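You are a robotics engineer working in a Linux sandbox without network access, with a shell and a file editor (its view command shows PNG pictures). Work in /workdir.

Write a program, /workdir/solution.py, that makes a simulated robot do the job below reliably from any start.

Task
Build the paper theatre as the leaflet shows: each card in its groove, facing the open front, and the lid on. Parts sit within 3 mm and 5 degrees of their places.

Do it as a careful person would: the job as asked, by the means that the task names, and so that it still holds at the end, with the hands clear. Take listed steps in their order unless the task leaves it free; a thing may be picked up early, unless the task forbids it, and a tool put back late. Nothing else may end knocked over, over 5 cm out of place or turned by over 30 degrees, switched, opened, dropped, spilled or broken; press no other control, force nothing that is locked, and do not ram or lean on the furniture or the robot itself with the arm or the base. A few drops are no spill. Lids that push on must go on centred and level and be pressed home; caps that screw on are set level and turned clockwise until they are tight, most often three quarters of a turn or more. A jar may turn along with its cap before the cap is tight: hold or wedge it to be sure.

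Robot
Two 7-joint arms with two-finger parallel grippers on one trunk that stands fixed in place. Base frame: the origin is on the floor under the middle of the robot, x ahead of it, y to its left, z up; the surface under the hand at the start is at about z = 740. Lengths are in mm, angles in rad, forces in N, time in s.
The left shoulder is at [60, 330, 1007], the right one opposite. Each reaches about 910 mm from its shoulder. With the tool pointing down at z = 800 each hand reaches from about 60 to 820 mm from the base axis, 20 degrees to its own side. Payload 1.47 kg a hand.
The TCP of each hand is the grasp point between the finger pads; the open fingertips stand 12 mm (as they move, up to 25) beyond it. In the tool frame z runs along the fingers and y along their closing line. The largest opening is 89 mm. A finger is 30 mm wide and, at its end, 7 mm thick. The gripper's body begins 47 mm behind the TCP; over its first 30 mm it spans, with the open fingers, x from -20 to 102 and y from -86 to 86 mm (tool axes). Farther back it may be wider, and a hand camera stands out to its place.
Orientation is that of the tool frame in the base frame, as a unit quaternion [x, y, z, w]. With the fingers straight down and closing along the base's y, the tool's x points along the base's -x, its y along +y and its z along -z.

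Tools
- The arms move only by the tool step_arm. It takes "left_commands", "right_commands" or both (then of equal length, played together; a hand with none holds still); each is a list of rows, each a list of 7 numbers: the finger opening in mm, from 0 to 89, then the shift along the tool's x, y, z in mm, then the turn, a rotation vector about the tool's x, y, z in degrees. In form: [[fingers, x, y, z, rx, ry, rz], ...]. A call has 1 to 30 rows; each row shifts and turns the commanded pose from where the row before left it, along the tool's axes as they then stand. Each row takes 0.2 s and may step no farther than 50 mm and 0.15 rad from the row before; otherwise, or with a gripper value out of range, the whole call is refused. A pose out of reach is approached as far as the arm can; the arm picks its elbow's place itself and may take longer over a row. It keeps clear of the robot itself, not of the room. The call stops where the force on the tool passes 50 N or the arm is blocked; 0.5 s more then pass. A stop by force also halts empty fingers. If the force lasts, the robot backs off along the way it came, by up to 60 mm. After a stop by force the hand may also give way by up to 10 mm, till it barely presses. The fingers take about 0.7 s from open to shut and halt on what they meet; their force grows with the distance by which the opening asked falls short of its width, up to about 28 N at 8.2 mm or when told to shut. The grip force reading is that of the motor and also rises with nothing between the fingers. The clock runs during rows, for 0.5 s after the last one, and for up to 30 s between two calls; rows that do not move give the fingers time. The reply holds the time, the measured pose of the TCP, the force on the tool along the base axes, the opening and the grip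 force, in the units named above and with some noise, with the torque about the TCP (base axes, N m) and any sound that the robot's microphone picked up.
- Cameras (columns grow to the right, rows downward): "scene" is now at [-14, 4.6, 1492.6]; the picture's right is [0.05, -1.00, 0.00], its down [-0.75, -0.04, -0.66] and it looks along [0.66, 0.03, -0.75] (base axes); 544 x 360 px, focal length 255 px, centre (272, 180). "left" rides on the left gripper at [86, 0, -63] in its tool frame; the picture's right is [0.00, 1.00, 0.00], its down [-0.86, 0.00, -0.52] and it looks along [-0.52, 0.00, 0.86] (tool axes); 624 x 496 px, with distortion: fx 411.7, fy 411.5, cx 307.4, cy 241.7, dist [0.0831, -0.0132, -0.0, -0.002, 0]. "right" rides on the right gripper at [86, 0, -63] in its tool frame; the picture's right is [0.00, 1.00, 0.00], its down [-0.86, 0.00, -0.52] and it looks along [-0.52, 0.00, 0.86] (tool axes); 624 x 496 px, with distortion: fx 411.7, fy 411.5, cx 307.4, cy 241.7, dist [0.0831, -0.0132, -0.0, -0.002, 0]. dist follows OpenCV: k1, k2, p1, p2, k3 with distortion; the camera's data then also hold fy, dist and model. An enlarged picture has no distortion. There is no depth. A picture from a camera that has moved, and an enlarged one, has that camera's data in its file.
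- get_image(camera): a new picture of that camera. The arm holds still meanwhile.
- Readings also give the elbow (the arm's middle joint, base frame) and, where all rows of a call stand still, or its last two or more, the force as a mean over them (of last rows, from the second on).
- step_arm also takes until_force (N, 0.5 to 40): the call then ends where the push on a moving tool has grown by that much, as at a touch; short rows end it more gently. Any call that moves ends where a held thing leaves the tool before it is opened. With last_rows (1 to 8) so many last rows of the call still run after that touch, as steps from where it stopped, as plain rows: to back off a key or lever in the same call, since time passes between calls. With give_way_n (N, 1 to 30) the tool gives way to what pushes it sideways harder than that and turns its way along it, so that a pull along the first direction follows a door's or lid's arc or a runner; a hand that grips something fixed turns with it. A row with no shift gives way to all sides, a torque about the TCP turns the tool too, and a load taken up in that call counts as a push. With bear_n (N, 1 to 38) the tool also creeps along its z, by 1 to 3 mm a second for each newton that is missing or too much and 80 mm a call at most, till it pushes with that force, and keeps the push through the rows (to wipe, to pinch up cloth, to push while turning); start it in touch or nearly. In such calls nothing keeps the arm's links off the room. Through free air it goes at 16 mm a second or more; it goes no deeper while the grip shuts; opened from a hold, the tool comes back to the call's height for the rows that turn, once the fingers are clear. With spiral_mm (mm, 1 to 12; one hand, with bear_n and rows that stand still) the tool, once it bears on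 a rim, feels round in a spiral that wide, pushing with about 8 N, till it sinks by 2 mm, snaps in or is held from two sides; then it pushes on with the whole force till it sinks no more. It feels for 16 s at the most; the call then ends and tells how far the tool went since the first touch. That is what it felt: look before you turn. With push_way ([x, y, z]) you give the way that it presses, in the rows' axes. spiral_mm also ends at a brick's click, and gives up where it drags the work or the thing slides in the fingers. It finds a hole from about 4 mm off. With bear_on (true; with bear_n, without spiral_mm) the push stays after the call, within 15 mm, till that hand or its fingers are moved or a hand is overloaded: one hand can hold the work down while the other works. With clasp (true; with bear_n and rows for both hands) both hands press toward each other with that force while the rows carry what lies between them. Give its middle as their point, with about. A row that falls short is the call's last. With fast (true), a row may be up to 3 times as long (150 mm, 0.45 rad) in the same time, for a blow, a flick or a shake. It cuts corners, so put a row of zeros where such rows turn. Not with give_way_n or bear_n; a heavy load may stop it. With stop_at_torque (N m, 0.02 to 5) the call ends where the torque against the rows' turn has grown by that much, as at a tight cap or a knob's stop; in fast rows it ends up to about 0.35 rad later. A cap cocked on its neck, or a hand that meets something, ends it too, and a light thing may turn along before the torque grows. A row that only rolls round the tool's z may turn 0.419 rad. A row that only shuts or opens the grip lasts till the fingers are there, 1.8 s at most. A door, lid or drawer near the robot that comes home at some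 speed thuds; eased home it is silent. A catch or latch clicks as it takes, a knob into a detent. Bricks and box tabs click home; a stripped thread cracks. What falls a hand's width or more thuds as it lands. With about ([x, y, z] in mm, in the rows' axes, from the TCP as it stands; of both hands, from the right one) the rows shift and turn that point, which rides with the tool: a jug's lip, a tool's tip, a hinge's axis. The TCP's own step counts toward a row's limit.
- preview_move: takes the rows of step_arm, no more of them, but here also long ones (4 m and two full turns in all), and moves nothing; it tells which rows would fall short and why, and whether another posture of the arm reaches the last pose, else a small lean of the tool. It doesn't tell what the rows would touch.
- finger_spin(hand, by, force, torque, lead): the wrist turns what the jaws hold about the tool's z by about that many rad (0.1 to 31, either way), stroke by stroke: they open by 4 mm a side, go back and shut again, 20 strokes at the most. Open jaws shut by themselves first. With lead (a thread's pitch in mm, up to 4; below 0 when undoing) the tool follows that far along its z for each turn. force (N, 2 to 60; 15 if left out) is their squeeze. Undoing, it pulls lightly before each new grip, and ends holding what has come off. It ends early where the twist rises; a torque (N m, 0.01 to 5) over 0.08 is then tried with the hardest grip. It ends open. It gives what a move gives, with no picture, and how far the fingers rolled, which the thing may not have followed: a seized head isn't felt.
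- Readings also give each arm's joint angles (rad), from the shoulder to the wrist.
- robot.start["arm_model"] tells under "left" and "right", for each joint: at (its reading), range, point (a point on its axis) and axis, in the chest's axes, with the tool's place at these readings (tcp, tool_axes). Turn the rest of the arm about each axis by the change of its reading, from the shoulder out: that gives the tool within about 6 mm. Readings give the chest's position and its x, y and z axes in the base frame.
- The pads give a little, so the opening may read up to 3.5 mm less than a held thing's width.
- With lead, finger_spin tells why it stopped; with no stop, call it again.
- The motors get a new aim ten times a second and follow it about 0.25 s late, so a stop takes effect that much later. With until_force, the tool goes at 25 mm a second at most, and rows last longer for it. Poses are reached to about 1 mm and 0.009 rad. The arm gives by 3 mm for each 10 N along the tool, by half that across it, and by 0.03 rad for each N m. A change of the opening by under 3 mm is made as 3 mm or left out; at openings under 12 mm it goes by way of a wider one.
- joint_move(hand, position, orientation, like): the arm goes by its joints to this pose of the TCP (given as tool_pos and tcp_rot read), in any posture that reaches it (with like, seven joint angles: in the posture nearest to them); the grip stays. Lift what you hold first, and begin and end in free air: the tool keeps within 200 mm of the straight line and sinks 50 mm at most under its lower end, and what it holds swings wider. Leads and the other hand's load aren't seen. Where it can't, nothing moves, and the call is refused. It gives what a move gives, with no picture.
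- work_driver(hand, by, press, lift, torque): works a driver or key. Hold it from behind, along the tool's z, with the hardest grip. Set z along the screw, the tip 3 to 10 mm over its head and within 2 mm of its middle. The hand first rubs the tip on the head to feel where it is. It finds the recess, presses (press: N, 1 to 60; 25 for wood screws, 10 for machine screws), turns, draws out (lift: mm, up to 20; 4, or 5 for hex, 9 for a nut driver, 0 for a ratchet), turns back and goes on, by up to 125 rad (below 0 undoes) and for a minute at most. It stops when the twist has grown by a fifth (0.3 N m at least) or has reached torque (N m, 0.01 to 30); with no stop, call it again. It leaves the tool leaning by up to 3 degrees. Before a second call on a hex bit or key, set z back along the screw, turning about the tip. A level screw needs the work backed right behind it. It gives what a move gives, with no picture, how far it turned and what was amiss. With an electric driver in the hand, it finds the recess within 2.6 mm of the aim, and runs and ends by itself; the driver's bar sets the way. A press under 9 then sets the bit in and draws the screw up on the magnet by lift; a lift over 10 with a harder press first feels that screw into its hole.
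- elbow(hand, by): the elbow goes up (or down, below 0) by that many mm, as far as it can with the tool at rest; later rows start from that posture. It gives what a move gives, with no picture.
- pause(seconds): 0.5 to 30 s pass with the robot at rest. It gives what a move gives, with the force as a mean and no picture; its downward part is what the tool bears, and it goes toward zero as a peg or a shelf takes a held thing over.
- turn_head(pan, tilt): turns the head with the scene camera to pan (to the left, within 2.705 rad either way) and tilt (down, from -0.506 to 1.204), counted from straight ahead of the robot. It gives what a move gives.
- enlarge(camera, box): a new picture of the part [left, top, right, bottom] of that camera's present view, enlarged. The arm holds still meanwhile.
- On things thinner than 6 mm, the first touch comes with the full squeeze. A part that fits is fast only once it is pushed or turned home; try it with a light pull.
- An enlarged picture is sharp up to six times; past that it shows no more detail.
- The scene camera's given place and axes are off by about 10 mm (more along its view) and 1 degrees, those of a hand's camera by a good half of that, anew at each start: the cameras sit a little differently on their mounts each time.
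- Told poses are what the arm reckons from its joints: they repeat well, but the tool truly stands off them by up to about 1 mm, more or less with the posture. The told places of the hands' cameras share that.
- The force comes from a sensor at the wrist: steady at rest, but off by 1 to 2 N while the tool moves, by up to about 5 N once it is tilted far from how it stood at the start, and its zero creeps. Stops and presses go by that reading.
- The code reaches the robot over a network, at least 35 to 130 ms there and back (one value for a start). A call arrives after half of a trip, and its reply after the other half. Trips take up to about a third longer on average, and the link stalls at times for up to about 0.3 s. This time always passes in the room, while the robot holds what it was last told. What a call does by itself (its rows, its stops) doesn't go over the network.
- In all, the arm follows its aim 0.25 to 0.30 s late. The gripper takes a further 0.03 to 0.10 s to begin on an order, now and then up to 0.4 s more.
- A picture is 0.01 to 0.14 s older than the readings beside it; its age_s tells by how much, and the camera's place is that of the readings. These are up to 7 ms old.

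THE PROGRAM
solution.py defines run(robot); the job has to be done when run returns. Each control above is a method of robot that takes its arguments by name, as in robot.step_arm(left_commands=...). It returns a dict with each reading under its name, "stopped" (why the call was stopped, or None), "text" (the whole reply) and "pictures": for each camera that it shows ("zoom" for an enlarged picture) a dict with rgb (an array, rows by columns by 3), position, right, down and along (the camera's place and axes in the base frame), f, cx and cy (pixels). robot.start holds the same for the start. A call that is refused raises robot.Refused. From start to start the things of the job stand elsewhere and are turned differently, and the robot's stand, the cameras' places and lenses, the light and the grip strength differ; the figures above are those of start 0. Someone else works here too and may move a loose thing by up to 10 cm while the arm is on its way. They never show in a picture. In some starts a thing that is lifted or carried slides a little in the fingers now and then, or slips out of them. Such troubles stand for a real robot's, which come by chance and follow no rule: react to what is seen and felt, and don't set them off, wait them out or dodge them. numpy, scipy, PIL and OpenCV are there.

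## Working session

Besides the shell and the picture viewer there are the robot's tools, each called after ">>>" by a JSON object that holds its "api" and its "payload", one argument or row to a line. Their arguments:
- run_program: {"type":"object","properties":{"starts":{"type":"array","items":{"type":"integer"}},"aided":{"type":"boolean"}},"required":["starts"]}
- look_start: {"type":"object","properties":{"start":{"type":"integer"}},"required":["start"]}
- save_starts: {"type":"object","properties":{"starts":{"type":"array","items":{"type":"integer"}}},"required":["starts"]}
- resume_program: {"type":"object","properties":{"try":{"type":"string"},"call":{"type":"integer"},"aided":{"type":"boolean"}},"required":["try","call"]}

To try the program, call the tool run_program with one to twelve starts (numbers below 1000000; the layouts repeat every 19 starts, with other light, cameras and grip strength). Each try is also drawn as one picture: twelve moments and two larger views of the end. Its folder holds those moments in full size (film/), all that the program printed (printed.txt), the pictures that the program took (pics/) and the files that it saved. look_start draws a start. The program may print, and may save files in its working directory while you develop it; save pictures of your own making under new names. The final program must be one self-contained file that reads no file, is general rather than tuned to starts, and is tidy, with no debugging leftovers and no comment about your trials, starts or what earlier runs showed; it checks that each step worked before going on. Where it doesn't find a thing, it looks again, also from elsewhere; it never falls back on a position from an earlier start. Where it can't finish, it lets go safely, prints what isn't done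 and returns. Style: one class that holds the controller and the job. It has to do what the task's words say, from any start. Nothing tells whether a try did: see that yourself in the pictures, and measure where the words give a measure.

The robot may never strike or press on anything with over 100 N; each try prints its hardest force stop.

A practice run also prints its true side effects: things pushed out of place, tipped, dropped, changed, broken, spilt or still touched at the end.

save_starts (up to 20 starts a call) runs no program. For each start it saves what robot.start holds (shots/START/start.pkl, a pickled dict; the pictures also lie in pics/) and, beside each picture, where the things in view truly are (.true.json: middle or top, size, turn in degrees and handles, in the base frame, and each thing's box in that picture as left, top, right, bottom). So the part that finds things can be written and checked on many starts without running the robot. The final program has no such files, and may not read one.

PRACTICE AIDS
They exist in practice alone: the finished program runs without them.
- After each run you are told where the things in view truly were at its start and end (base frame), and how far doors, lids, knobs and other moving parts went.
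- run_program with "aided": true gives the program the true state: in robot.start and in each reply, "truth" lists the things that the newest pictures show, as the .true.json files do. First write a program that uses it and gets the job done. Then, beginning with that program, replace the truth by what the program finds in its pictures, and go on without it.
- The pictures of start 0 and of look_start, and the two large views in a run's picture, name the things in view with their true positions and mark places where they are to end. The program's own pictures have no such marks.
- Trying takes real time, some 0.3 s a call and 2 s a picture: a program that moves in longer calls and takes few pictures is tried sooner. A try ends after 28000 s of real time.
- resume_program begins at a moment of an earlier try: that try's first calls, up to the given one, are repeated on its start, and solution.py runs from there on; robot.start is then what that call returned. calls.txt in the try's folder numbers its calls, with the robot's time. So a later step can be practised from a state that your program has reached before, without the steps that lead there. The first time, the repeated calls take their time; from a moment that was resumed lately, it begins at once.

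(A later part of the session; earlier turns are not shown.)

>>> {"api": "run_program", "payload": {
  "starts": [343,344,345,346,347,348,349,350,351,352,353,354]
}}

```text
start 343: the program ran to its end; ended at 1464 s after 646 calls; force stops 0; side effects: none; picture: runs/070_start343/film.png
truly, at the start (base frame, mm): theatre case middle [598.0, 101.0, 791.0], turned -139.0 degrees; sky card middle [670.0, -292.0, 791.0], turned -90.0 degrees; mountain card middle [576.0, 284.0, 791.0], turned -84.0 degrees; pine card middle [642.0, 431.0, 791.0], turned -84.0 degrees; cottage card middle [575.0, -296.0, 791.0], turned -90.0 degrees; orchard card middle [488.0, 416.0, 791.0], turned -84.0 degrees; fence card middle [621.0, -157.0, 791.0], turned -90.0 degrees; arch card middle [734.0, 300.0, 791.0], turned -84.0 degrees; theatre lid middle [478.0, -165.0, 763.0], turned -90.0 degrees; paper theatre parts board middle [557.0, -221.0, 749.0], turned -90.0 degrees; paper theatre parts board middle [611.0, 358.0, 749.0], turned -84.0 degrees
truly, at the end (base frame, mm): theatre case middle [450.0, 30.0, 791.0], turned -90.0 degrees; sky card middle [492.0, 30.0, 797.0], turned -90.0 degrees; mountain card middle [476.0, 30.0, 797.0], turned -90.0 degrees; pine card middle [462.0, 30.0, 797.0], turned -90.0 degrees; cottage card middle [447.0, 30.0, 797.0], turned -90.0 degrees; orchard card middle [431.0, 30.0, 797.0], turned -90.0 degrees; fence card middle [417.0, 30.0, 797.0], turned -90.0 degrees; arch card middle [402.0, 30.0, 797.0], turned -90.0 degrees; theatre lid middle [450.0, 30.0, 852.0], turned -90.0 degrees; paper theatre parts board middle [611.0, 358.0, 749.0], turned -84.0 degrees; paper theatre parts board middle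 [557.0, -221.0, 749.0], turned -90.0 degrees
Trying again, as the sky slipped out of the fingers.
Trying again, as the fence slipped out of the fingers.
Trying again, as the arch slipped out of the fingers.
The theatre is built.

start 344: the program ran to its end; ended at 997 s after 428 calls; force stops 1, the hardest at 50 N; side effects: theatre mountain on the floor; picture: runs/070_start344/film.png
truly, at the start (base frame, mm): theatre case middle [648.0, 136.0, 791.0], turned -84.0 degrees; sky card middle [747.0, -169.0, 791.0], turned -81.0 degrees; mountain card middle [609.0, 393.0, 791.0], turned -83.0 degrees; pine card middle [672.0, 542.0, 791.0], turned -83.0 degrees; cottage card middle [654.0, -188.0, 791.0], turned -81.0 degrees; orchard card middle [519.0, 523.0, 791.0], turned -83.0 degrees; fence card middle [678.0, -43.0, 791.0], turned -81.0 degrees; arch card middle [766.0, 412.0, 791.0], turned -83.0 degrees; theatre lid middle [550.0, -83.0, 763.0], turned -173.0 degrees; paper theatre parts board middle [624.0, -117.0, 749.0], turned -81.0 degrees
truly, at the end (base frame, mm): theatre case middle [451.0, 102.0, 791.0], turned -90.0 degrees; sky card middle [493.0, 102.0, 797.0], turned -90.0 degrees; pine card middle [672.0, 542.0, 791.0], turned -83.0 degrees; cottage card middle [654.0, -188.0, 791.0], turned -81.0 degrees; orchard card middle [518.0, 523.0, 791.0], turned -83.0 degrees; fence card middle [678.0, -43.0, 791.0], turned -81.0 degrees; arch card middle [767.0, 412.0, 791.0], turned -83.0 degrees; theatre lid middle [550.0, -83.0, 763.0], turned -173.0 degrees; paper theatre parts board middle [642.0, 468.0, 749.0], turned -83.0 degrees
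Trying again, as the mountain slipped out of the fingers.
Trying again, as the mountain card slipped out of the fingers.
Given up, as the mountain card was not found. Not in place: mountain, pine, cottage, orchard, fence, arch, lid.

start 345: the program ran to its end; ended at 709 s after 329 calls; force stops 0; side effects: none; picture: runs/070_start345/film.png
truly, at the start (base frame, mm): theatre case middle [615.0, 77.0, 791.0], turned -67.0 degrees; sky card middle [676.0, -263.0, 791.0], turned -92.0 degrees; mountain card middle [580.0, 294.0, 791.0], turned -88.0 degrees; pine card middle [654.0, 437.0, 791.0], turned -88.0 degrees; cottage card middle [581.0, -264.0, 791.0], turned -92.0 degrees; orchard card middle [499.0, 431.0, 791.0], turned -88.0 degrees; fence card middle [631.0, -126.0, 791.0], turned -92.0 degrees; arch card middle [738.0, 300.0, 791.0], turned -88.0 degrees; theatre lid middle [487.0, -130.0, 763.0], turned -92.0 degrees; paper theatre parts board middle [618.0, 365.0, 749.0], turned -88.0 degrees; paper theatre parts board middle [565.0, -188.0, 749.0], turned -92.0 degrees
truly, at the end (base frame, mm): theatre case middle [450.0, 59.0, 791.0], turned -90.0 degrees; sky card middle [493.0, 59.0, 797.0], turned -90.0 degrees; mountain card middle [477.0, 59.0, 797.0], turned -90.0 degrees; pine card middle [462.0, 59.0, 797.0], turned -90.0 degrees; cottage card middle [447.0, 59.0, 797.0], turned -90.0 degrees; orchard card middle [432.0, 59.0, 797.0], turned -90.0 degrees; fence card middle [417.0, 59.0, 797.0], turned -91.0 degrees; arch card middle [402.0, 60.0, 797.0], turned -91.0 degrees; theatre lid middle [451.0, 59.0, 852.0], turned -90.0 degrees; paper theatre parts board middle [618.0, 365.0, 749.0],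 turned -88.0 degrees; paper theatre parts board middle [565.0, -188.0, 749.0], turned -92.0 degrees
Trying again, as the cottage slipped out of the fingers.
Trying again, as the fence slipped out of the fingers.
Trying again, as the arch slipped out of the fingers.
The theatre is built.

start 346: the program ran to its end; ended at 2293 s after 1031 calls; force stops 0; side effects: none; picture: runs/070_start346/film.png
truly, at the start (base frame, mm): theatre case middle [640.0, 72.0, 791.0], turned 116.0 degrees; sky card middle [693.0, -284.0, 791.0], turned -97.0 degrees; mountain card middle [571.0, 312.0, 791.0], turned -92.0 degrees; pine card middle [657.0, 449.0, 791.0], turned -92.0 degrees; cottage card middle [598.0, -277.0, 791.0], turned -97.0 degrees; orchard card middle [502.0, 456.0, 791.0], turned -92.0 degrees; fence card middle [660.0, -144.0, 791.0], turned -97.0 degrees; arch card middle [729.0, 306.0, 791.0], turned -92.0 degrees; theatre lid middle [516.0, -136.0, 763.0], turned -97.0 degrees; paper theatre parts board middle [589.0, -200.0, 749.0], turned -97.0 degrees; paper theatre parts board middle [616.0, 381.0, 749.0], turned -92.0 degrees
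truly, at the end (base frame, mm): theatre case middle [441.0, 51.0, 791.0], turned -90.0 degrees; sky card middle [483.0, 51.0, 797.0], turned -90.0 degrees; mountain card middle [468.0, 52.0, 797.0], turned -90.0 degrees; pine card middle [453.0, 52.0, 797.0], turned -90.0 degrees; cottage card middle [438.0, 51.0, 797.0], turned -90.0 degrees; orchard card middle [474.0, 279.0, 746.0], turned -87.0 degrees; fence card middle [659.0, -144.0, 791.0], turned -97.0 degrees; arch card middle [732.0, 306.0, 791.0], turned -93.0 degrees; theatre lid middle [516.0, -136.0, 763.0], turned -97.0 degrees; paper theatre parts board middle [617.0, 382.0, 749.0], turned -93.0 degrees; paper theatre parts board middle [589.0, -200.0, 749.0], turned -97.0 degrees
Trying again, as the sky slipped out of the fingers.
Trying again, as the orchard slipped out of the fingers.
Given up, as the orchard card could not be taken up. Not in place: orchard, fence, arch, lid.

start 347: the program ran to its end; ended at 1004 s after 436 calls; force stops 0; side effects: theatre orchard on the floor; picture: runs/070_start347/film.png
truly, at the start (base frame, mm): theatre case middle [712.0, 101.0, 791.0], turned 119.0 degrees; sky card middle [825.0, -277.0, 791.0], turned -83.0 degrees; mountain card middle [660.0, 319.0, 791.0], turned -93.0 degrees; pine card middle [747.0, 455.0, 791.0], turned -93.0 degrees; cottage card middle [732.0, -294.0, 791.0], turned -83.0 degrees; orchard card middle [592.0, 463.0, 791.0], turned -93.0 degrees; fence card middle [758.0, -150.0, 791.0], turned -83.0 degrees; arch card middle [818.0, 311.0, 791.0], turned -93.0 degrees; theatre lid middle [617.0, -178.0, 763.0], turned -83.0 degrees
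truly, at the end (base frame, mm): theatre case middle [450.0, 30.0, 791.0], turned -90.0 degrees; sky card middle [491.0, 30.0, 797.0], turned -90.0 degrees; mountain card middle [477.0, 30.0, 797.0], turned -90.0 degrees; pine card middle [462.0, 30.0, 797.0], turned -90.0 degrees; cottage card middle [447.0, 31.0, 797.0], turned -90.0 degrees; fence card middle [759.0, -149.0, 791.0], turned -82.0 degrees; arch card middle [818.0, 311.0, 791.0], turned -93.0 degrees; theatre lid middle [618.0, -176.0, 763.0], turned -80.0 degrees; paper theatre parts board middle [705.0, 387.0, 749.0], turned -93.0 degrees; paper theatre parts board middle [704.0, -222.0, 749.0], turned -82.0 degrees
Trying again, as the cottage slipped out of the fingers.
Trying again, as the orchard slipped out of the fingers.
Given up, as the orchard card was not found. Not in place: orchard, fence, arch, lid.

start 348: the program ran to its end; ended at 1894 s after 846 calls; force stops 0; side effects: none; picture: runs/070_start348/film.png
truly, at the start (base frame, mm): theatre case middle [608.0, 122.0, 791.0], turned 88.0 degrees; sky card middle [705.0, -291.0, 791.0], turned -90.0 degrees; mountain card middle [563.0, 312.0, 791.0], turned -90.0 degrees; pine card middle [642.0, 453.0, 791.0], turned -90.0 degrees; cottage card middle [610.0, -296.0, 791.0], turned -90.0 degrees; orchard card middle [487.0, 452.0, 791.0], turned -90.0 degrees; fence card middle [656.0, -156.0, 791.0], turned -90.0 degrees; arch card middle [721.0, 313.0, 791.0], turned -90.0 degrees; theatre lid middle [512.0, -166.0, 763.0], turned -90.0 degrees; paper theatre parts board middle [592.0, -221.0, 749.0], turned -90.0 degrees
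truly, at the end (base frame, mm): theatre case middle [450.0, 28.0, 791.0], turned -90.0 degrees; sky card middle [492.0, 29.0, 797.0], turned -90.0 degrees; mountain card middle [477.0, 29.0, 797.0], turned -90.0 degrees; pine card middle [462.0, 28.0, 797.0], turned -90.0 degrees; cottage card middle [447.0, 29.0, 797.0], turned -90.0 degrees; orchard card middle [432.0, 29.0, 797.0], turned -90.0 degrees; fence card middle [417.0, 29.0, 797.0], turned -90.0 degrees; arch card middle [402.0, 28.0, 797.0], turned -90.0 degrees; theatre lid middle [450.0, 28.0, 852.0], turned -90.0 degrees; paper theatre parts board middle [605.0, 383.0, 749.0], turned -89.0 degrees; paper theatre parts board middle [591.0, -221.0, 749.0], turned -90.0 degrees
Trying again, as the sky slipped out of the fingers.
Trying again, as the mountain slipped out of the fingers.
Trying again, as the fence slipped out of the fingers.
The theatre is built.

start 349: the program ran to its end; ended at 7819 s after 3308 calls; force stops 0; side effects: none; picture: runs/070_start349/film.png
truly, at the start (base frame, mm): theatre case middle [649.0, 110.0, 791.0], turned -41.0 degrees; sky card middle [712.0, -306.0, 791.0], turned -101.0 degrees; mountain card middle [615.0, 307.0, 791.0], turned -91.0 degrees; pine card middle [698.0, 445.0, 791.0], turned -91.0 degrees; cottage card middle [618.0, -293.0, 791.0], turned -101.0 degrees; orchard card middle [543.0, 448.0, 791.0], turned -91.0 degrees; fence card middle [690.0, -164.0, 791.0], turned -101.0 degrees; arch card middle [773.0, 303.0, 791.0], turned -91.0 degrees; theatre lid middle [547.0, -146.0, 763.0], turned -101.0 degrees
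truly, at the end (base frame, mm): theatre case middle [451.0, 29.0, 791.0], turned -90.0 degrees; sky card middle [493.0, 29.0, 797.0], turned -90.0 degrees; mountain card middle [479.0, 30.0, 797.0], turned -90.0 degrees; pine card middle [463.0, 30.0, 797.0], turned -90.0 degrees; cottage card middle [448.0, 29.0, 797.0], turned -90.0 degrees; orchard card middle [434.0, 29.0, 797.0], turned -90.0 degrees; fence card middle [419.0, 29.0, 797.0], turned -90.0 degrees; arch card middle [700.0, 274.0, 747.0], turned -106.0 degrees; theatre lid middle [546.0, -142.0, 763.0], turned -99.0 degrees; paper theatre parts board middle [664.0, 369.0, 749.0], turned -91.0 degrees; paper theatre parts board middle [615.0, -216.0, 749.0], turned -101.0 degrees
Trying again, as the sky slipped out of the fingers.
Trying again, as the orchard slipped out of the fingers.
Trying again, as the arch slipped out of the fingers.
Trying again, as a place is out of the right arm's reach.
Trying again, as the right arm fell short of its aim.
Trying again, as a place is out of the right arm's reach.
Trying again, as a place is out of the right arm's reach.
Given up, as the arch card could not be taken up. Not in place: arch, lid.

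start 350: the program ran to its end; ended at 720 s after 346 calls; force stops 0; side effects: none; picture: runs/070_start350/film.png
truly, at the start (base frame, mm): theatre case middle [589.0, 114.0, 791.0], turned -29.0 degrees; sky card middle [700.0, -297.0, 791.0], turned -97.0 degrees; mountain card middle [560.0, 286.0, 791.0], turned -88.0 degrees; pine card middle [634.0, 429.0, 791.0], turned -88.0 degrees; cottage card middle [605.0, -289.0, 791.0], turned -97.0 degrees; orchard card middle [480.0, 423.0, 791.0], turned -88.0 degrees; fence card middle [668.0, -156.0, 791.0], turned -97.0 degrees; arch card middle [718.0, 292.0, 791.0], turned -88.0 degrees; theatre lid middle [524.0, -148.0, 763.0], turned -97.0 degrees; paper theatre parts board middle [596.0, -213.0, 749.0], turned -97.0 degrees
truly, at the end (base frame, mm): theatre case middle [449.0, 41.0, 791.0], turned -89.0 degrees; sky card middle [491.0, 42.0, 797.0], turned -89.0 degrees; mountain card middle [476.0, 41.0, 797.0], turned -90.0 degrees; pine card middle [461.0, 41.0, 797.0], turned -89.0 degrees; cottage card middle [446.0, 41.0, 797.0], turned -89.0 degrees; orchard card middle [431.0, 40.0, 797.0], turned -89.0 degrees; fence card middle [416.0, 41.0, 797.0], turned -89.0 degrees; arch card middle [401.0, 40.0, 797.0], turned -89.0 degrees; theatre lid middle [450.0, 41.0, 852.0], turned -89.0 degrees; paper theatre parts board middle [599.0, 358.0, 749.0], turned -88.0 degrees; paper theatre parts board middle [597.0, -218.0, 749.0], turned -98.0 degrees
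Trying again, as the sky slipped out of the fingers.
Trying again, as the mountain slipped out of the fingers.
Trying again, as the pine slipped out of the fingers.
The theatre is built.

start 351: the program ran to its end; ended at 604 s after 276 calls; force stops 5, the hardest at 54 N; side effects: none; picture: runs/070_start351/film.png
truly, at the start (base frame, mm): theatre case middle [650.0, 60.0, 791.0], turned 3.0 degrees; sky card middle [702.0, -240.0, 791.0], turned -68.0 degrees; mountain card middle [561.0, 268.0, 791.0], turned -80.0 degrees; pine card middle [615.0, 419.0, 791.0], turned -80.0 degrees; cottage card middle [616.0, -280.0, 791.0], turned -68.0 degrees; orchard card middle [463.0, 392.0, 791.0], turned -80.0 degrees; fence card middle [606.0, -133.0, 791.0], turned -68.0 degrees; arch card middle [717.0, 295.0, 791.0], turned -80.0 degrees; theatre lid middle [468.0, -212.0, 763.0], turned -64.0 degrees; paper theatre parts board middle [571.0, -217.0, 749.0], turned -68.0 degrees; paper theatre parts board middle [589.0, 344.0, 749.0], turned -80.0 degrees
truly, at the end (base frame, mm): theatre case middle [451.0, 31.0, 791.0], turned -90.0 degrees; sky card middle [493.0, 31.0, 797.0], turned -90.0 degrees; mountain card middle [478.0, 31.0, 797.0], turned -90.0 degrees; pine card middle [463.0, 31.0, 797.0], turned -90.0 degrees; cottage card middle [589.0, -420.0, 744.0], turned -91.0 degrees; orchard card middle [463.0, 392.0, 791.0], turned -80.0 degrees; fence card middle [606.0, -133.0, 791.0], turned -68.0 degrees; arch card middle [717.0, 295.0, 791.0], turned -80.0 degrees; theatre lid middle [468.0, -212.0, 763.0], turned -64.0 degrees; paper theatre parts board middle [589.0, 344.0, 749.0], turned -80.0 degrees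; paper theatre parts board middle [571.0, -217.0, 749.0], turned -68.0 degrees
Trying again, as the cottage slipped out of the fingers.
Trying again, as the left arm fell short of its aim.
Trying again, as the cottage card was not handed over.
Trying again, as the left arm fell short of its aim.
Trying again, as the cottage card was not handed over.
Trying again, as the left arm fell short of its aim.
Trying again, as the cottage card was not handed over.
Trying again, as the cottage card was not handed over.
Given up, as the cottage card could not be seated. Not in place: cottage, orchard, fence, arch, lid.

start 352: the program ran to its end; ended at 860 s after 382 calls; force stops 0; side effects: theatre orchard on the floor; picture: runs/070_start352/film.png
truly, at the start (base frame, mm): theatre case middle [688.0, 86.0, 791.0], turned 98.0 degrees; sky card middle [729.0, -320.0, 791.0], turned -93.0 degrees; mountain card middle [607.0, 260.0, 791.0], turned -88.0 degrees; pine card middle [682.0, 402.0, 791.0], turned -88.0 degrees; cottage card middle [634.0, -321.0, 791.0], turned -93.0 degrees; orchard card middle [527.0, 397.0, 791.0], turned -88.0 degrees; fence card middle [686.0, -183.0, 791.0], turned -93.0 degrees; arch card middle [765.0, 265.0, 791.0], turned -88.0 degrees; theatre lid middle [522.0, -187.0, 763.0], turned -66.0 degrees; paper theatre parts board middle [646.0, 331.0, 749.0], turned -88.0 degrees; paper theatre parts board middle [619.0, -245.0, 749.0], turned -93.0 degrees
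truly, at the end (base frame, mm): theatre case middle [451.0, 29.0, 791.0], turned -91.0 degrees; sky card middle [493.0, 29.0, 797.0], turned -91.0 degrees; mountain card middle [477.0, 29.0, 797.0], turned -91.0 degrees; pine card middle [463.0, 29.0, 797.0], turned -90.0 degrees; cottage card middle [448.0, 29.0, 797.0], turned -90.0 degrees; fence card middle [686.0, -183.0, 791.0], turned -93.0 degrees; arch card middle [765.0, 265.0, 791.0], turned -88.0 degrees; theatre lid middle [523.0, -187.0, 763.0], turned -66.0 degrees; paper theatre parts board middle [646.0, 331.0, 749.0], turned -88.0 degrees; paper theatre parts board middle [619.0, -245.0, 749.0], turned -93.0 degrees
Trying again, as the pine slipped out of the fingers.
Trying again, as the orchard slipped out of the fingers.
Given up, as the orchard card was not found. Not in place: orchard, fence, arch, lid.

start 353: the program ran to its end; ended at 186 s after 85 calls; force stops 0; side effects: none; picture: runs/070_start353/film.png
truly, at the start (base frame, mm): theatre case middle [579.0, 79.0, 791.0], turned -93.0 degrees; sky card middle [722.0, -256.0, 791.0], turned -90.0 degrees; mountain card middle [561.0, 280.0, 791.0], turned -85.0 degrees; pine card middle [628.0, 426.0, 791.0], turned -85.0 degrees; cottage card middle [627.0, -260.0, 791.0], turned -90.0 degrees; orchard card middle [474.0, 413.0, 791.0], turned -85.0 degrees; fence card middle [672.0, -121.0, 791.0], turned -90.0 degrees; arch card middle [718.0, 294.0, 791.0], turned -85.0 degrees; theatre lid middle [529.0, -130.0, 763.0], turned -90.0 degrees; paper theatre parts board middle [608.0, -185.0, 749.0], turned -90.0 degrees
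truly, at the end (base frame, mm): theatre case middle [451.0, 50.0, 791.0], turned -90.0 degrees; sky card middle [554.0, 25.0, 741.0], turned -89.0 degrees; mountain card middle [561.0, 280.0, 791.0], turned -85.0 degrees; pine card middle [628.0, 426.0, 791.0], turned -85.0 degrees; cottage card middle [625.0, -260.0, 791.0], turned -90.0 degrees; orchard card middle [474.0, 413.0, 791.0], turned -85.0 degrees; fence card middle [672.0, -121.0, 791.0], turned -91.0 degrees; arch card middle [718.0, 294.0, 791.0], turned -85.0 degrees; theatre lid middle [528.0, -130.0, 763.0], turned -91.0 degrees; paper theatre parts board middle [596.0, 353.0, 749.0], turned -85.0 degrees; paper theatre parts board middle [607.0, -185.0, 749.0], turned -91.0 degrees
Trying again, as the sky slipped out of the fingers.
Given up, as the sky card could not be taken up. Not in place: sky, mountain, pine, cottage, orchard, fence, arch, lid.

start 354: the program ran to its end; ended at 2385 s after 1054 calls; force stops 0; side effects: none; picture: runs/070_start354/film.png
truly, at the start (base frame, mm): theatre case middle [606.0, 139.0, 791.0], turned -87.0 degrees; sky card middle [708.0, -189.0, 791.0], turned -89.0 degrees; mountain card middle [571.0, 417.0, 791.0], turned -93.0 degrees; pine card middle [658.0, 553.0, 791.0], turned -93.0 degrees; cottage card middle [613.0, -196.0, 791.0], turned -89.0 degrees; orchard card middle [503.0, 560.0, 791.0], turned -93.0 degrees; fence card middle [655.0, -55.0, 791.0], turned -89.0 degrees; arch card middle [729.0, 409.0, 791.0], turned -93.0 degrees; theatre lid middle [509.0, -51.0, 763.0], turned -104.0 degrees; paper theatre parts board middle [593.0, -121.0, 749.0], turned -89.0 degrees
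truly, at the end (base frame, mm): theatre case middle [420.0, 109.0, 791.0], turned -90.0 degrees; sky card middle [462.0, 109.0, 797.0], turned -90.0 degrees; mountain card middle [447.0, 110.0, 797.0], turned -90.0 degrees; pine card middle [433.0, 109.0, 797.0], turned -90.0 degrees; cottage card middle [418.0, 110.0, 797.0], turned -90.0 degrees; orchard card middle [403.0, 109.0, 797.0], turned -90.0 degrees; fence card middle [388.0, 109.0, 797.0], turned -90.0 degrees; arch card middle [654.0, 379.0, 747.0], turned -86.0 degrees; theatre lid middle [509.0, -51.0, 763.0], turned -104.0 degrees; paper theatre parts board middle [616.0, 485.0, 749.0], turned -93.0 degrees
Trying again, as the pine slipped out of the fingers.
Trying again, as the fence slipped out of the fingers.
Trying again, as the arch slipped out of the fingers.
Given up, as the arch card could not be taken up. Not in place: arch, lid.
```

```bash
cd /workdir/dev; cp final_068.py ../solution.py; ./sm.sh 070 | cut -c1-700
```

```text
070_start343:
  #60 sky 8/13: (544,-93,18) rd10s+ H seated.
  #191 fence 4/10: (544,-124,16) rd3s- (541,-117,16) plan1 D plan1 D ld3s- (542,-150,16) rd5s- (541,-131,16) plan1 D plan0 ld3s+ H seated.
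  #376 arch 14/14: (351,26,7) ld5s- (339,17,1) plan6 D D D plan4 D D D D D D D D ld14s+ H H seated. on:1.00
070_start344:
  #76 mountain 6/12: (514,269,4) ld5s- (515,265,5) plan1 D rd3s- (526,287,5) D D D ld10s+ [#208 the mountain card slipped out of the fingers] plan6 D D D plan4 D D D D !#317 D D D
070_start345:
  #115 cottage 9/12: (413,-108,15) rd10s+ H seated.
  #201 fence 7/10: (523,-12,44) ld20.0p+ seated.
  #259 arch 11/14: (431,104,104) ld14s+ H seated. on:1.00
070_start346:
  #61 sky 4/13: (656,-230,50) rd20.0p+ seated.
  #172 orchard 5/14: (437,377,4) plan2 D D D D plan1 D rd3s- (508,250,7) plan1 D plan1 D rd3s- (495,243,7) rd3s- (498,244,7) rd3s- (500,243,6) D plan1 D plan1 d? D D D D d? plan1 d? D rd3s- (500,320,7) rd3s- (503,320,6) D plan1 D plan2 d? plan2 d? plan3 d? D plan1 d? plan0 plan1 d? ld5s- (472,259,7) D D ld5s- (469,259,6) d? D plan1 D plan1 D plan1 D d? d? D ld3s- (464,254,7) plan1 d? plan1 d? D
070_start347:
  #115 cottage 7/14: (626,-153,19) rd14s- (628,-159,18) plan1 D plan1 D plan1 D plan1 D plan1 D ld14s+ H H seated.
  #276 orchard 11/15: (432,163,0) plan4 D D D D D D
070_start348:
  #61 sky 6/13: (583,-174,15) plan1 D rd7s+ H H seated.
  #161 mountain 8/11: (546,209,5) plan2 D D D D plan1 D D plan2 D ld3s- (654,259,6) D plan1 D plan2 D plan2 D D D plan0 plan1 D plan1 D plan3 D D plan3 D D D D plan4 D D D D D plan2 D D ld14s+ H H seated.
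  #755 fence 5/11: (544,-81,15) rd5s+ H seated. on:1.00
070_start349:
  #58 sky 7/13: (605,-143,19) ld10s+ H seated.
  #174 orchard 9/14: (432,218,1) plan4 D D D D D D D ld14s+ seated.
  #358 arch 4/15: (688,266,8) ld5s- (689,271,8) ld5s- (689,278,8) plan1 D plan1 D plan1 D ld5s- (676,267,8) plan1 D ld3s- (674,263,8) plan1 D plan1 D plan1 D plan1 D plan1 D plan1 D plan1 D plan1 D ld5s- (709,272,8) plan1 D ld5s- (708,287,8) ld3s- (708,290,8) plan1 D D plan1 d? plan0 ld5s- (707,263,7) ld5s- (709,269,8) plan1 D plan1 D plan1 D plan1 D ld5s- (695,258,8) plan1 D plan1 D ld3s- (701,253,8) plan1 D rd5s [#925 a place is out of the right arm's reach] ld5s- (700,253,8) ld3s- (700,256,8) plan1 D plan1 D ld5s- (693,250,8) plan1 D plan1 D plan1 D ld5s- (695,248,8) plan1 D plan1 D plan1 D ld5s- (709,271,8) ld5s- (709,276,8) D plan1 D plan1 D plan1 D plan1 D ld5s- (690,273,8) plan1 D pla
070_start350:
  #58 sky 7/13: (576,-142,23) rd14s- (582,-141,23) ld14s+ H seated.
  #137 mountain 2/10: (610,288,13) ld10s+ H H seated.
  #205 pine 4/14: (571,376,13) ld10s+ H seated. on:1.00
070_start351:
  #113 cottage 10/12: (445,-68,52) rd20.0p+ [#147 the left arm fell short of its aim] !#164 [#168 the cottage card was not handed over] [#185 the left arm fell short of its aim] !#202 [#206 the cottage card was not handed over] [#223 the left arm fell short of its aim] !#240 !#241 [#244 the cottage card was not handed over] !#261 [#265 the cottage card was not handed over]
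070_start352:
  #119 pine 13/14: (487,41,119) ld20.0p+ H seated.
  #202 orchard 6/13: (447,266,0) plan4 D D D D D ld3s- (268,540,0) D
070_start353:
  #60 sky 12/13: (553,26,0) plan0
070_start354:
  #94 pine 16/16:
  #144 fence 7/11: (495,57,57) ld20.0p+ H H seated.
  #212 arch 4/15: (655,398,7) ld3s- (655,403,8) plan1 D ld3s- (654,400,7) D ld3s- (657,396,7) plan1 D plan1 D ld3s- (661,391,7) plan1 D plan1 D ld3s- (650,388,7) D ld3s- (645,385,7) plan1 D ld3s- (640,385,7) plan1 D plan1 D ld3s- (632,377,7) plan1 D ld3s- (634,373,7) plan1 D ld3s- (630,368,7) ld3s- (630,373,7) D plan1 D ld3s- (629,356,7) ld3s- (629,361,7) D ld3s- (633,356,7) plan1 D ld3s- (639,355,7) plan1 D ld3s- (646,364,7) plan1 D plan1 D ld3s- (648,354,7) plan1 D plan1 D plan0 ld3s- (654,360,7) ld3s- (654,364,7) ld3s- (654,369,7) plan1 D ld3s- (657,378,7) ld3s- (657,378,7) ld3s- (657,382,7) plan1 D plan1 D plan1 D plan1 D
```

```bash
cd /workdir/dev; ls ../runs | sed 's/_start.*//' | uniq -c | awk '{printf "%s:%s ", $2,$1}'; echo; for r in $(grep -l INJECT ../runs/*/log.txt | sed 's/.*runs\///; s/_start.*//' | uniq); do echo -n "$r: "; grep -h "^LOW" ../runs/${r}_*/solution.py | head -1 | tr '\n' ' '; echo -n " inj $(cat ../runs/${r}_*/log.txt | grep INJECT | grep -vc lid) built $(cat ../runs/${r}_*/printed.txt | grep -c 'is built') of $(ls -d ../runs/${r}_* | wc -l)"; echo; done
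```

```text
002:1 003:1 004:1 005:1 006:1 007:2 008:9 009:1 010:1 011:1 012:1 013:1 014:6 015:1 016:1 017:1 018:1 019:1 020:1 021:1 022:1 023:1 024:1 025:8 026:12 027:1 028:1 029:1 030:1 031:1 032:1 033:1 034:1 035:1 036:6 038:12 039:1 040:1 041:1 042:1 043:1 044:1 045:1 046:1 047:1 048:1 049:6 050:8 051:12 052:1 053:12 054:12 063:12 064:1 065:1 066:5 067:8 068:12 069:1 070:12 
036:  inj 7 built 0 of 6
049:  inj 18 built 6 of 6
050: LOW, SHARE = 0.4, 1.0  inj 15 built 4 of 8
067: LOW, SHARE = 0.4, 1.0  inj 0 built 8 of 8
070: LOW, SHARE = 0.2, 1.0  inj 27 built 4 of 12
```

```bash
cd /workdir/runs; for r in 347 352 344; do echo == $r; grep -v "locate\|search_views\| grip \|sight\|next_stroke" 070_start$r/log.txt | awk '/INJECT (orchard|mountain)/{f=1} f' | grep -v "by as much" | tail -42 | cut -c1-230; done
```

```text
== 347
616.6 #276 INJECT orchard 11/15 [445.60 62.10 968.10]
621.4 #279 seated orchard [0.91 0.00] <0.00 -17.94 56.91 -0.02 0.00 0.00>
621.4 #279 card_is_seated orchard -> False
636.2 #289 refined [0.94 1.00 0.86 0.67] [<0.17 0.17 0.24 -0.01 0.01 0.00> <0.78 -0.65 0.05 0.01 0.01 -0.15> <-2.12 -3.19 0.00 0.00 -0.00 -0.02> <3.52 0.03 -0.03 0.03 0.03 0.15>]
636.2 #289 find_fallen orchard -> <432.30 163.37 740.43 69.34 -69.30 -68.57>
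636.2 #289 grasp None
636.2 #289 plan_route -> [[387.87 268.36 740.43] [341.10 378.87 740.75] [296.67 483.86 740.75] [232.55 547.01 740.75]]
641.1 #291 draw_near -> <432.11 163.40 740.88 69.68 -69.03 -68.86>
645.5 #294 touched True 0.30
656.6 #296 dragged [0.90 -2.80 6.50]
676.2 #304 refined [0.84 0.00 0.94 0.40] [<0.25 0.34 -0.02 0.04 -0.04 0.05> <0.00 0.00 0.00 0.00 -0.00 -0.00> <6.17 4.54 -0.12 0.03 0.01 -0.07> <8.96 -0.09 0.01 0.00 0.01 -0.66>]
676.2 #304 find_fallen orchard -> <403.32 244.07 740.21 66.27 73.64 73.52>
676.2 #304 grasp None
680.5 #306 draw_near -> <403.12 244.26 740.87 66.27 73.48 73.74>
684.9 #309 touched True 0.54
688.5 #310 dragged [1.30 -1.40 4.10]
708.2 #318 refined [0.85 0.00 0.98 0.40] [<0.27 0.02 -0.12 0.01 -0.03 -0.03> <0.00 0.00 0.00 0.00 -0.00 -0.00> <0.16 0.03 -0.15 0.03 0.01 -0.02> <9.06 -0.09 0.01 0.00 0.01 -0.74>]
708.2 #318 find_fallen orchard -> <395.01 264.50 739.91 71.34 -65.42 -65.48>
708.2 #318 grasp None
716.3 #320 draw_near -> <394.92 264.39 740.46 71.38 -65.25 -65.35>
720.7 #323 touched True 0.90
732.2 #325 dragged [0.40 -1.90 6.60]
746.3 #332 refined [0.80 0.00 0.62 0.00] [<-0.89 -0.01 0.01 -0.01 0.01 0.06> <0.00 0.00 0.00 0.00 -0.00 -0.00> <-0.49 -0.66 -0.02 0.01 -0.03 -0.01> <0.00 0.00 0.00 -0.00 -0.00 -0.00>]
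746.3 #332 find_fallen orchard -> <356.24 347.43 739.99 68.58 -70.15 -70.51>
746.3 #332 grasp None
755.6 #335 draw_near -> <355.91 347.46 740.66 68.40 -70.18 -70.19>
760.0 #338 touched True 0.80
764.2 #339 dragged [1.20 -2.20 5.10]
777.9 #346 refined [0.84 0.00 0.66 0.00] [<0.21 0.01 -0.00 -0.00 -0.01 0.09> <0.00 0.00 0.00 0.00 -0.00 -0.00> <-0.04 0.03 -0.04 0.02 -0.03 0.01> <0.00 0.00 0.00 -0.00 -0.00 -0.00>]
777.9 #346 find_fallen orchard -> <346.62 374.93 739.97 70.71 66.98 67.39>
777.9 #346 grasp None
786.8 #349 draw_near -> <346.88 375.05 740.54 70.55 67.55 67.10>
791.1 #352 touched True 0.81
802.8 #354 dragged [1.40 -2.90 7.40]
815.8 #361 refined [0.00 0.00 0.82 0.00] [<-0.00 -0.00 0.00 -0.00 0.00 0.00> <0.00 0.00 0.00 0.00 -0.00 -0.00> <0.97 3.79 -0.06 0.02 0.05 -0.07> <0.00 0.00 0.00 -0.00 -0.00 -0.00>]
815.8 #361 find_fallen orchard -> <313.39 473.23 739.98 65.65 -74.27 -74.25>
815.8 #361 grasp None
825.2 #364 draw_near -> <313.60 473.18 740.25 65.83 -74.38 -74.21>
829.5 #367 touched True 0.60
840.2 #369 dragged [0.30 -0.20 -0.40]
real 1071
== 352
468.0 #222 plan_route -> [[358.90 347.04 740.10] [308.44 455.91 740.75] [237.81 520.93 740.75] [236.82 544.91 740.75]]
473.4 #224 draw_near -> <447.54 265.47 741.14 68.03 71.07 70.97>
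477.8 #227 touched True 0.70
489.2 #229 dragged [1.10 -1.70 5.00]
503.9 #236 refined [0.77 0.00 0.81 0.00] [<0.04 0.60 -0.02 -0.03 -0.03 0.06> <0.00 0.00 0.00 -0.00 -0.00 0.00> <1.74 2.45 -0.05 0.02 0.06 -0.18> <0.00 -0.00 0.00 0.00 0.00 0.00>]
503.9 #236 find_fallen orchard -> <380.25 334.79 740.12 69.43 69.41 69.28>
503.9 #236 grasp None
511.2 #238 draw_near -> <380.29 334.80 740.85 69.15 69.09 69.40>
515.3 #241 touched True 0.51
518.5 #242 dragged [0.70 -0.30 3.60]
533.6 #249 refined [0.75 0.00 0.80 0.00] [<0.05 0.01 0.06 -0.03 0.00 0.04> <0.00 0.00 0.00 -0.00 -0.00 0.00> <0.04 -0.02 -0.03 -0.01 0.09 0.03> <0.00 -0.00 0.00 0.00 0.00 0.00>]
533.6 #249 find_fallen orchard -> <364.09 342.29 740.44 68.61 -70.08 -70.12>
533.6 #249 grasp None
542.6 #252 draw_near -> <363.82 342.07 740.67 68.58 -69.92 -69.99>
546.9 #255 touched True 0.25
558.5 #257 dragged [-0.10 -2.70 6.30]
571.8 #264 refined [0.40 0.00 0.67 0.00] [<0.00 0.25 0.00 0.00 0.00 -0.37> <0.00 0.00 0.00 -0.00 -0.00 0.00> <-1.26 -0.00 0.04 -0.02 0.02 0.89> <0.00 -0.00 0.00 0.00 0.00 0.00>]
571.8 #264 find_fallen orchard -> <335.57 426.69 739.73 72.50 64.20 63.78>
571.8 #264 grasp None
580.9 #267 draw_near -> <335.65 426.40 740.69 72.39 64.01 63.95>
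585.0 #270 touched True 0.75
589.7 #271 dragged [0.60 -1.40 5.10]
603.1 #278 refined [0.35 0.00 0.66 0.00] [<0.55 0.10 0.00 -0.00 -0.00 -0.17> <0.00 0.00 0.00 -0.00 -0.00 0.00> <0.47 0.49 -0.01 -0.04 -0.00 -0.46> <0.00 -0.00 0.00 0.00 0.00 0.00>]
603.1 #278 find_fallen orchard -> <314.57 457.99 740.09 72.81 63.49 63.57>
603.1 #278 grasp None
612.5 #281 draw_near -> <314.69 457.97 740.83 72.68 63.56 63.43>
616.5 #284 touched True 0.53
627.5 #286 dragged [0.70 -2.10 7.20]
641.0 #293 refined [0.00 0.00 0.94 0.00] [<0.00 -0.00 0.00 0.00 0.00 -0.00> <0.00 0.00 0.00 -0.00 -0.00 0.00> <3.74 2.43 0.00 0.00 -0.00 -0.69> <0.00 -0.00 0.00 0.00 0.00 0.00>]
641.0 #293 find_fallen orchard -> <262.35 540.55 740.17 73.34 62.17 61.59>
641.0 #294 grasp left o18 d3 b90.0 <-12.00 21.04 -55.66 42.00 -0.00 0.00>
648.1 #296 draw_near -> <260.25 541.80 740.61 73.73 62.00 61.96>
653.0 #298 short -1.30
663.1 #302 raised []
668.2 #305 pick_up -> False
682.7 #311 refined [0.00 0.00 0.80 0.00] [<0.00 -0.00 0.00 0.00 0.00 -0.00> <0.00 0.00 0.00 -0.00 -0.00 0.00> <0.21 -0.15 0.00 0.00 -0.00 0.09> <0.00 -0.00 0.00 0.00 0.00 0.00>]
682.7 #311 find_fallen orchard -> <268.04 539.74 740.25 64.43 -76.11 -76.03>
682.7 #311 grasp None
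690.4 #313 draw_near -> <267.83 540.08 740.59 64.54 -76.06 -76.11>
694.9 #316 touched True 0.11
698.7 #317 dragged [0.80 0.10 4.80]
real 936
== 344
605.0 #268 plan_route -> [[389.38 313.96 740.54] [333.02 419.90 740.75] [282.29 515.25 740.75] [235.99 553.40 740.75]]
613.1 #270 draw_near -> <477.61 241.06 740.58 87.92 21.97 21.98>
617.4 #273 touched True 0.31
628.4 #275 dragged [1.40 -1.20 4.70]
643.0 #282 refined [0.92 0.90 0.80 1.00] [<-0.09 -0.14 -0.25 -0.06 0.02 -0.02> <0.27 -0.26 -0.00 0.00 -0.00 0.46> <-0.11 0.87 0.06 -0.04 -0.02 -0.62> <0.67 -0.35 -0.01 -0.00 -0.01 0.15>]
643.0 #282 find_fallen mountain -> <423.03 292.15 740.36 31.16 -109.35 -109.15>
643.0 #282 grasp None
650.3 #284 draw_near -> <423.14 291.41 740.59 31.06 -109.30 -108.98>
654.6 #287 touched True 0.40
659.2 #288 dragged [2.60 -0.70 5.90]
673.8 #295 refined [0.92 0.75 0.77 0.95] [<-0.04 -0.16 0.19 -0.03 0.01 0.01> <0.07 0.29 0.00 -0.00 -0.00 -0.35> <0.20 0.08 0.02 -0.03 0.01 -0.00> <0.64 0.27 -0.01 -0.00 -0.00 0.04>]
673.8 #295 find_fallen mountain -> <398.54 310.21 740.59 32.53 -108.36 -108.10>
673.8 #295 grasp None
678.2 #297 draw_near -> <398.36 309.95 740.67 32.48 -108.46 -108.07>
682.5 #300 touched True -0.25
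694.4 #302 dragged [0.60 0.20 0.90]
713.3 #310 refined [0.90 0.00 0.61 0.10] [<-0.12 0.10 0.02 -0.01 -0.00 0.11> <-0.00 0.00 0.00 -0.00 -0.00 0.00> <1.46 0.63 -0.03 0.01 0.00 -0.07> <1.06 -0.00 0.00 0.00 0.00 -0.14>]
713.3 #310 find_fallen mountain -> <375.19 363.30 740.71 87.80 23.02 23.05>
713.3 #310 grasp None
722.4 #313 draw_near -> <375.53 362.93 740.80 87.87 23.12 22.87>
726.7 #316 touched True -0.15
   STOP #317 step_arm: stopped in row 16 (left hand): the force on the tool passed its limit at 50 F [0.4, 1.2, 2.5] [-0.2, 0.0, 0.0] T [-0.07, 0.15, 0.0] [-0.01, -0.04, -0.01] gap 0.0 88.8
731.5 #318 dragged [0.60 0.20 1.10]
745.3 #325 refined [0.95 0.00 0.59 0.05] [<0.07 0.26 -0.02 -0.00 -0.01 0.35> <-0.00 0.00 0.00 -0.00 -0.00 0.00> <-0.09 -0.32 -0.00 -0.00 0.00 0.01> <0.63 -0.00 0.00 0.00 0.00 -0.06>]
745.3 #325 find_fallen mountain -> <367.37 382.74 740.65 88.31 20.14 20.03>
745.3 #325 grasp None
753.4 #327 draw_near -> <367.79 382.27 740.53 88.25 20.27 19.99>
757.7 #330 touched True 0.08
762.9 #331 dragged [2.30 -1.60 7.10]
777.1 #338 refined [0.88 0.00 0.67 0.05] [<0.29 -0.07 -0.04 -0.00 -0.02 -0.11> <-0.00 0.00 0.00 -0.00 -0.00 0.00> <-2.30 0.27 -0.03 -0.01 0.03 0.03> <1.00 -0.00 0.00 0.00 0.00 -0.09>]
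777.1 #338 find_fallen mountain -> <338.03 409.09 740.79 88.11 21.74 21.64>
777.1 #338 grasp None
786.2 #341 draw_near -> <338.70 408.80 740.62 87.99 21.78 21.57>
790.5 #344 touched True 0.15
802.1 #346 dragged [2.10 -2.40 9.20]
815.3 #353 refined [0.05 0.00 0.60 0.00] [<-0.23 -0.00 -0.00 0.00 -0.00 -0.06> <-0.00 0.00 0.00 -0.00 -0.00 0.00> <1.28 -0.67 0.06 -0.03 0.02 0.20> <-0.00 -0.00 0.00 -0.00 0.00 -0.00>]
815.3 #353 find_fallen mountain -> <290.81 501.71 740.42 87.33 26.13 25.81>
815.3 #353 grasp None
823.9 #356 draw_near -> <291.30 501.61 740.53 87.25 26.31 25.78>
827.9 #359 touched True 0.60
835.5 #361 dragged [2.70 -0.90 8.40]
real 1036
```

```bash
cd /workdir/dev; grep -n "self.note" p*_job.py p6_recover.py | cut -c1-200
```

```text
p5_job.py:214:        self.note("sight", name, shares, inv(case) @ part, inv(self.tool(hand)) @ part, case)
p5_job.py:278:            self.note("blocked", name, inv(self.place["case"]) @ self.tool(hand) @ held)
p5_job.py:291:            self.note("stuck", card, feet - CASE_Z, self.load(hand) - free_load)
p5_job.py:298:            self.note("hangs", self.load(hand) - free_load)
p5_job.py:310:        self.note("seated", name, shares, inv(case) @ card)
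p5_job.py:342:            self.note("fallen lid", sure, share, lid)
p5_job.py:380:                self.note("lid down", inv(self.place["case"]) @ self.tool(hand) @ held)
p5_job.py:383:            self.note("blocked lid", inv(self.place["case"]) @ self.tool(hand) @ held)
p5_job.py:391:        self.note("lid on", sure, inv(home) @ lid)
p6_recover.py:101:        self.note("refined", shares, [inv(a[1]) @ b for a, b in zip(loose, poses)])
p6_recover.py:183:        self.note("short", short)
p6_recover.py:188:            self.note("raised", hand)
p6_recover.py:326:            self.note("touched", touched, off)
p6_recover.py:329:                self.note("dragged", self.state[hand + "_wrist_force"])
p6_recover.py:341:            self.note("grasp", grasp)
p6_recover.py:392:        self.note("faces", name, readings)
p6_recover.py:407:        self.note("both", self.state["left_wrist_force"], self.state["right_wrist_force"])
```

```bash
cd /workdir/runs; for r in 347 352 344; do ls 070_start$r/pics | grep png | tail -42 | head -20 | tr '\n' ' '; echo; done; grep -h measure_table 0*/log.txt | wc -l; grep -h "measure_table" 070*/log.txt
```

```text
360_left.png 362_left.png 364_left.png 373_left.png 375_left.png 377_left.png 381_left.png 388_left.png 390_left.png 392_left.png 395_left.png 404_left.png 406_left.png 408_left.png 411_left.png 420_left.png 422_left.png 424_left.png 427_left.png 429_left.png 
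305_left.png 308_left.png 315_left.png 317_left.png 320_left.png 323_left.png 331_left.png 334_left.png 336_left.png 339_left.png 345_left.png 351_left.png 353_left.png 355_left.png 357_left.png 364_left.png 366_left.png 369_left.png 372_left.png 374_left.png 
352_left.png 354_left.png 357_left.png 366_left.png 368_left.png 370_left.png 372_left.png 380_left.png 382_left.png 384_left.png 387_left.png 396_left.png 398_left.png 400_left.png 403_left.png 411_left.png 413_left.png 415_left.png 419_left.png 421_left.png 
27
480.4 #236 measure_table -> None
251.7 #117 measure_table -> None
414.3 #205 measure_table -> None
339.4 #154 measure_table -> None
183.8 #87 measure_table -> None
423.6 #202 measure_table -> None
468.0 #222 measure_table -> None
184.9 #85 measure_table -> None
521.4 #258 measure_table -> None
```

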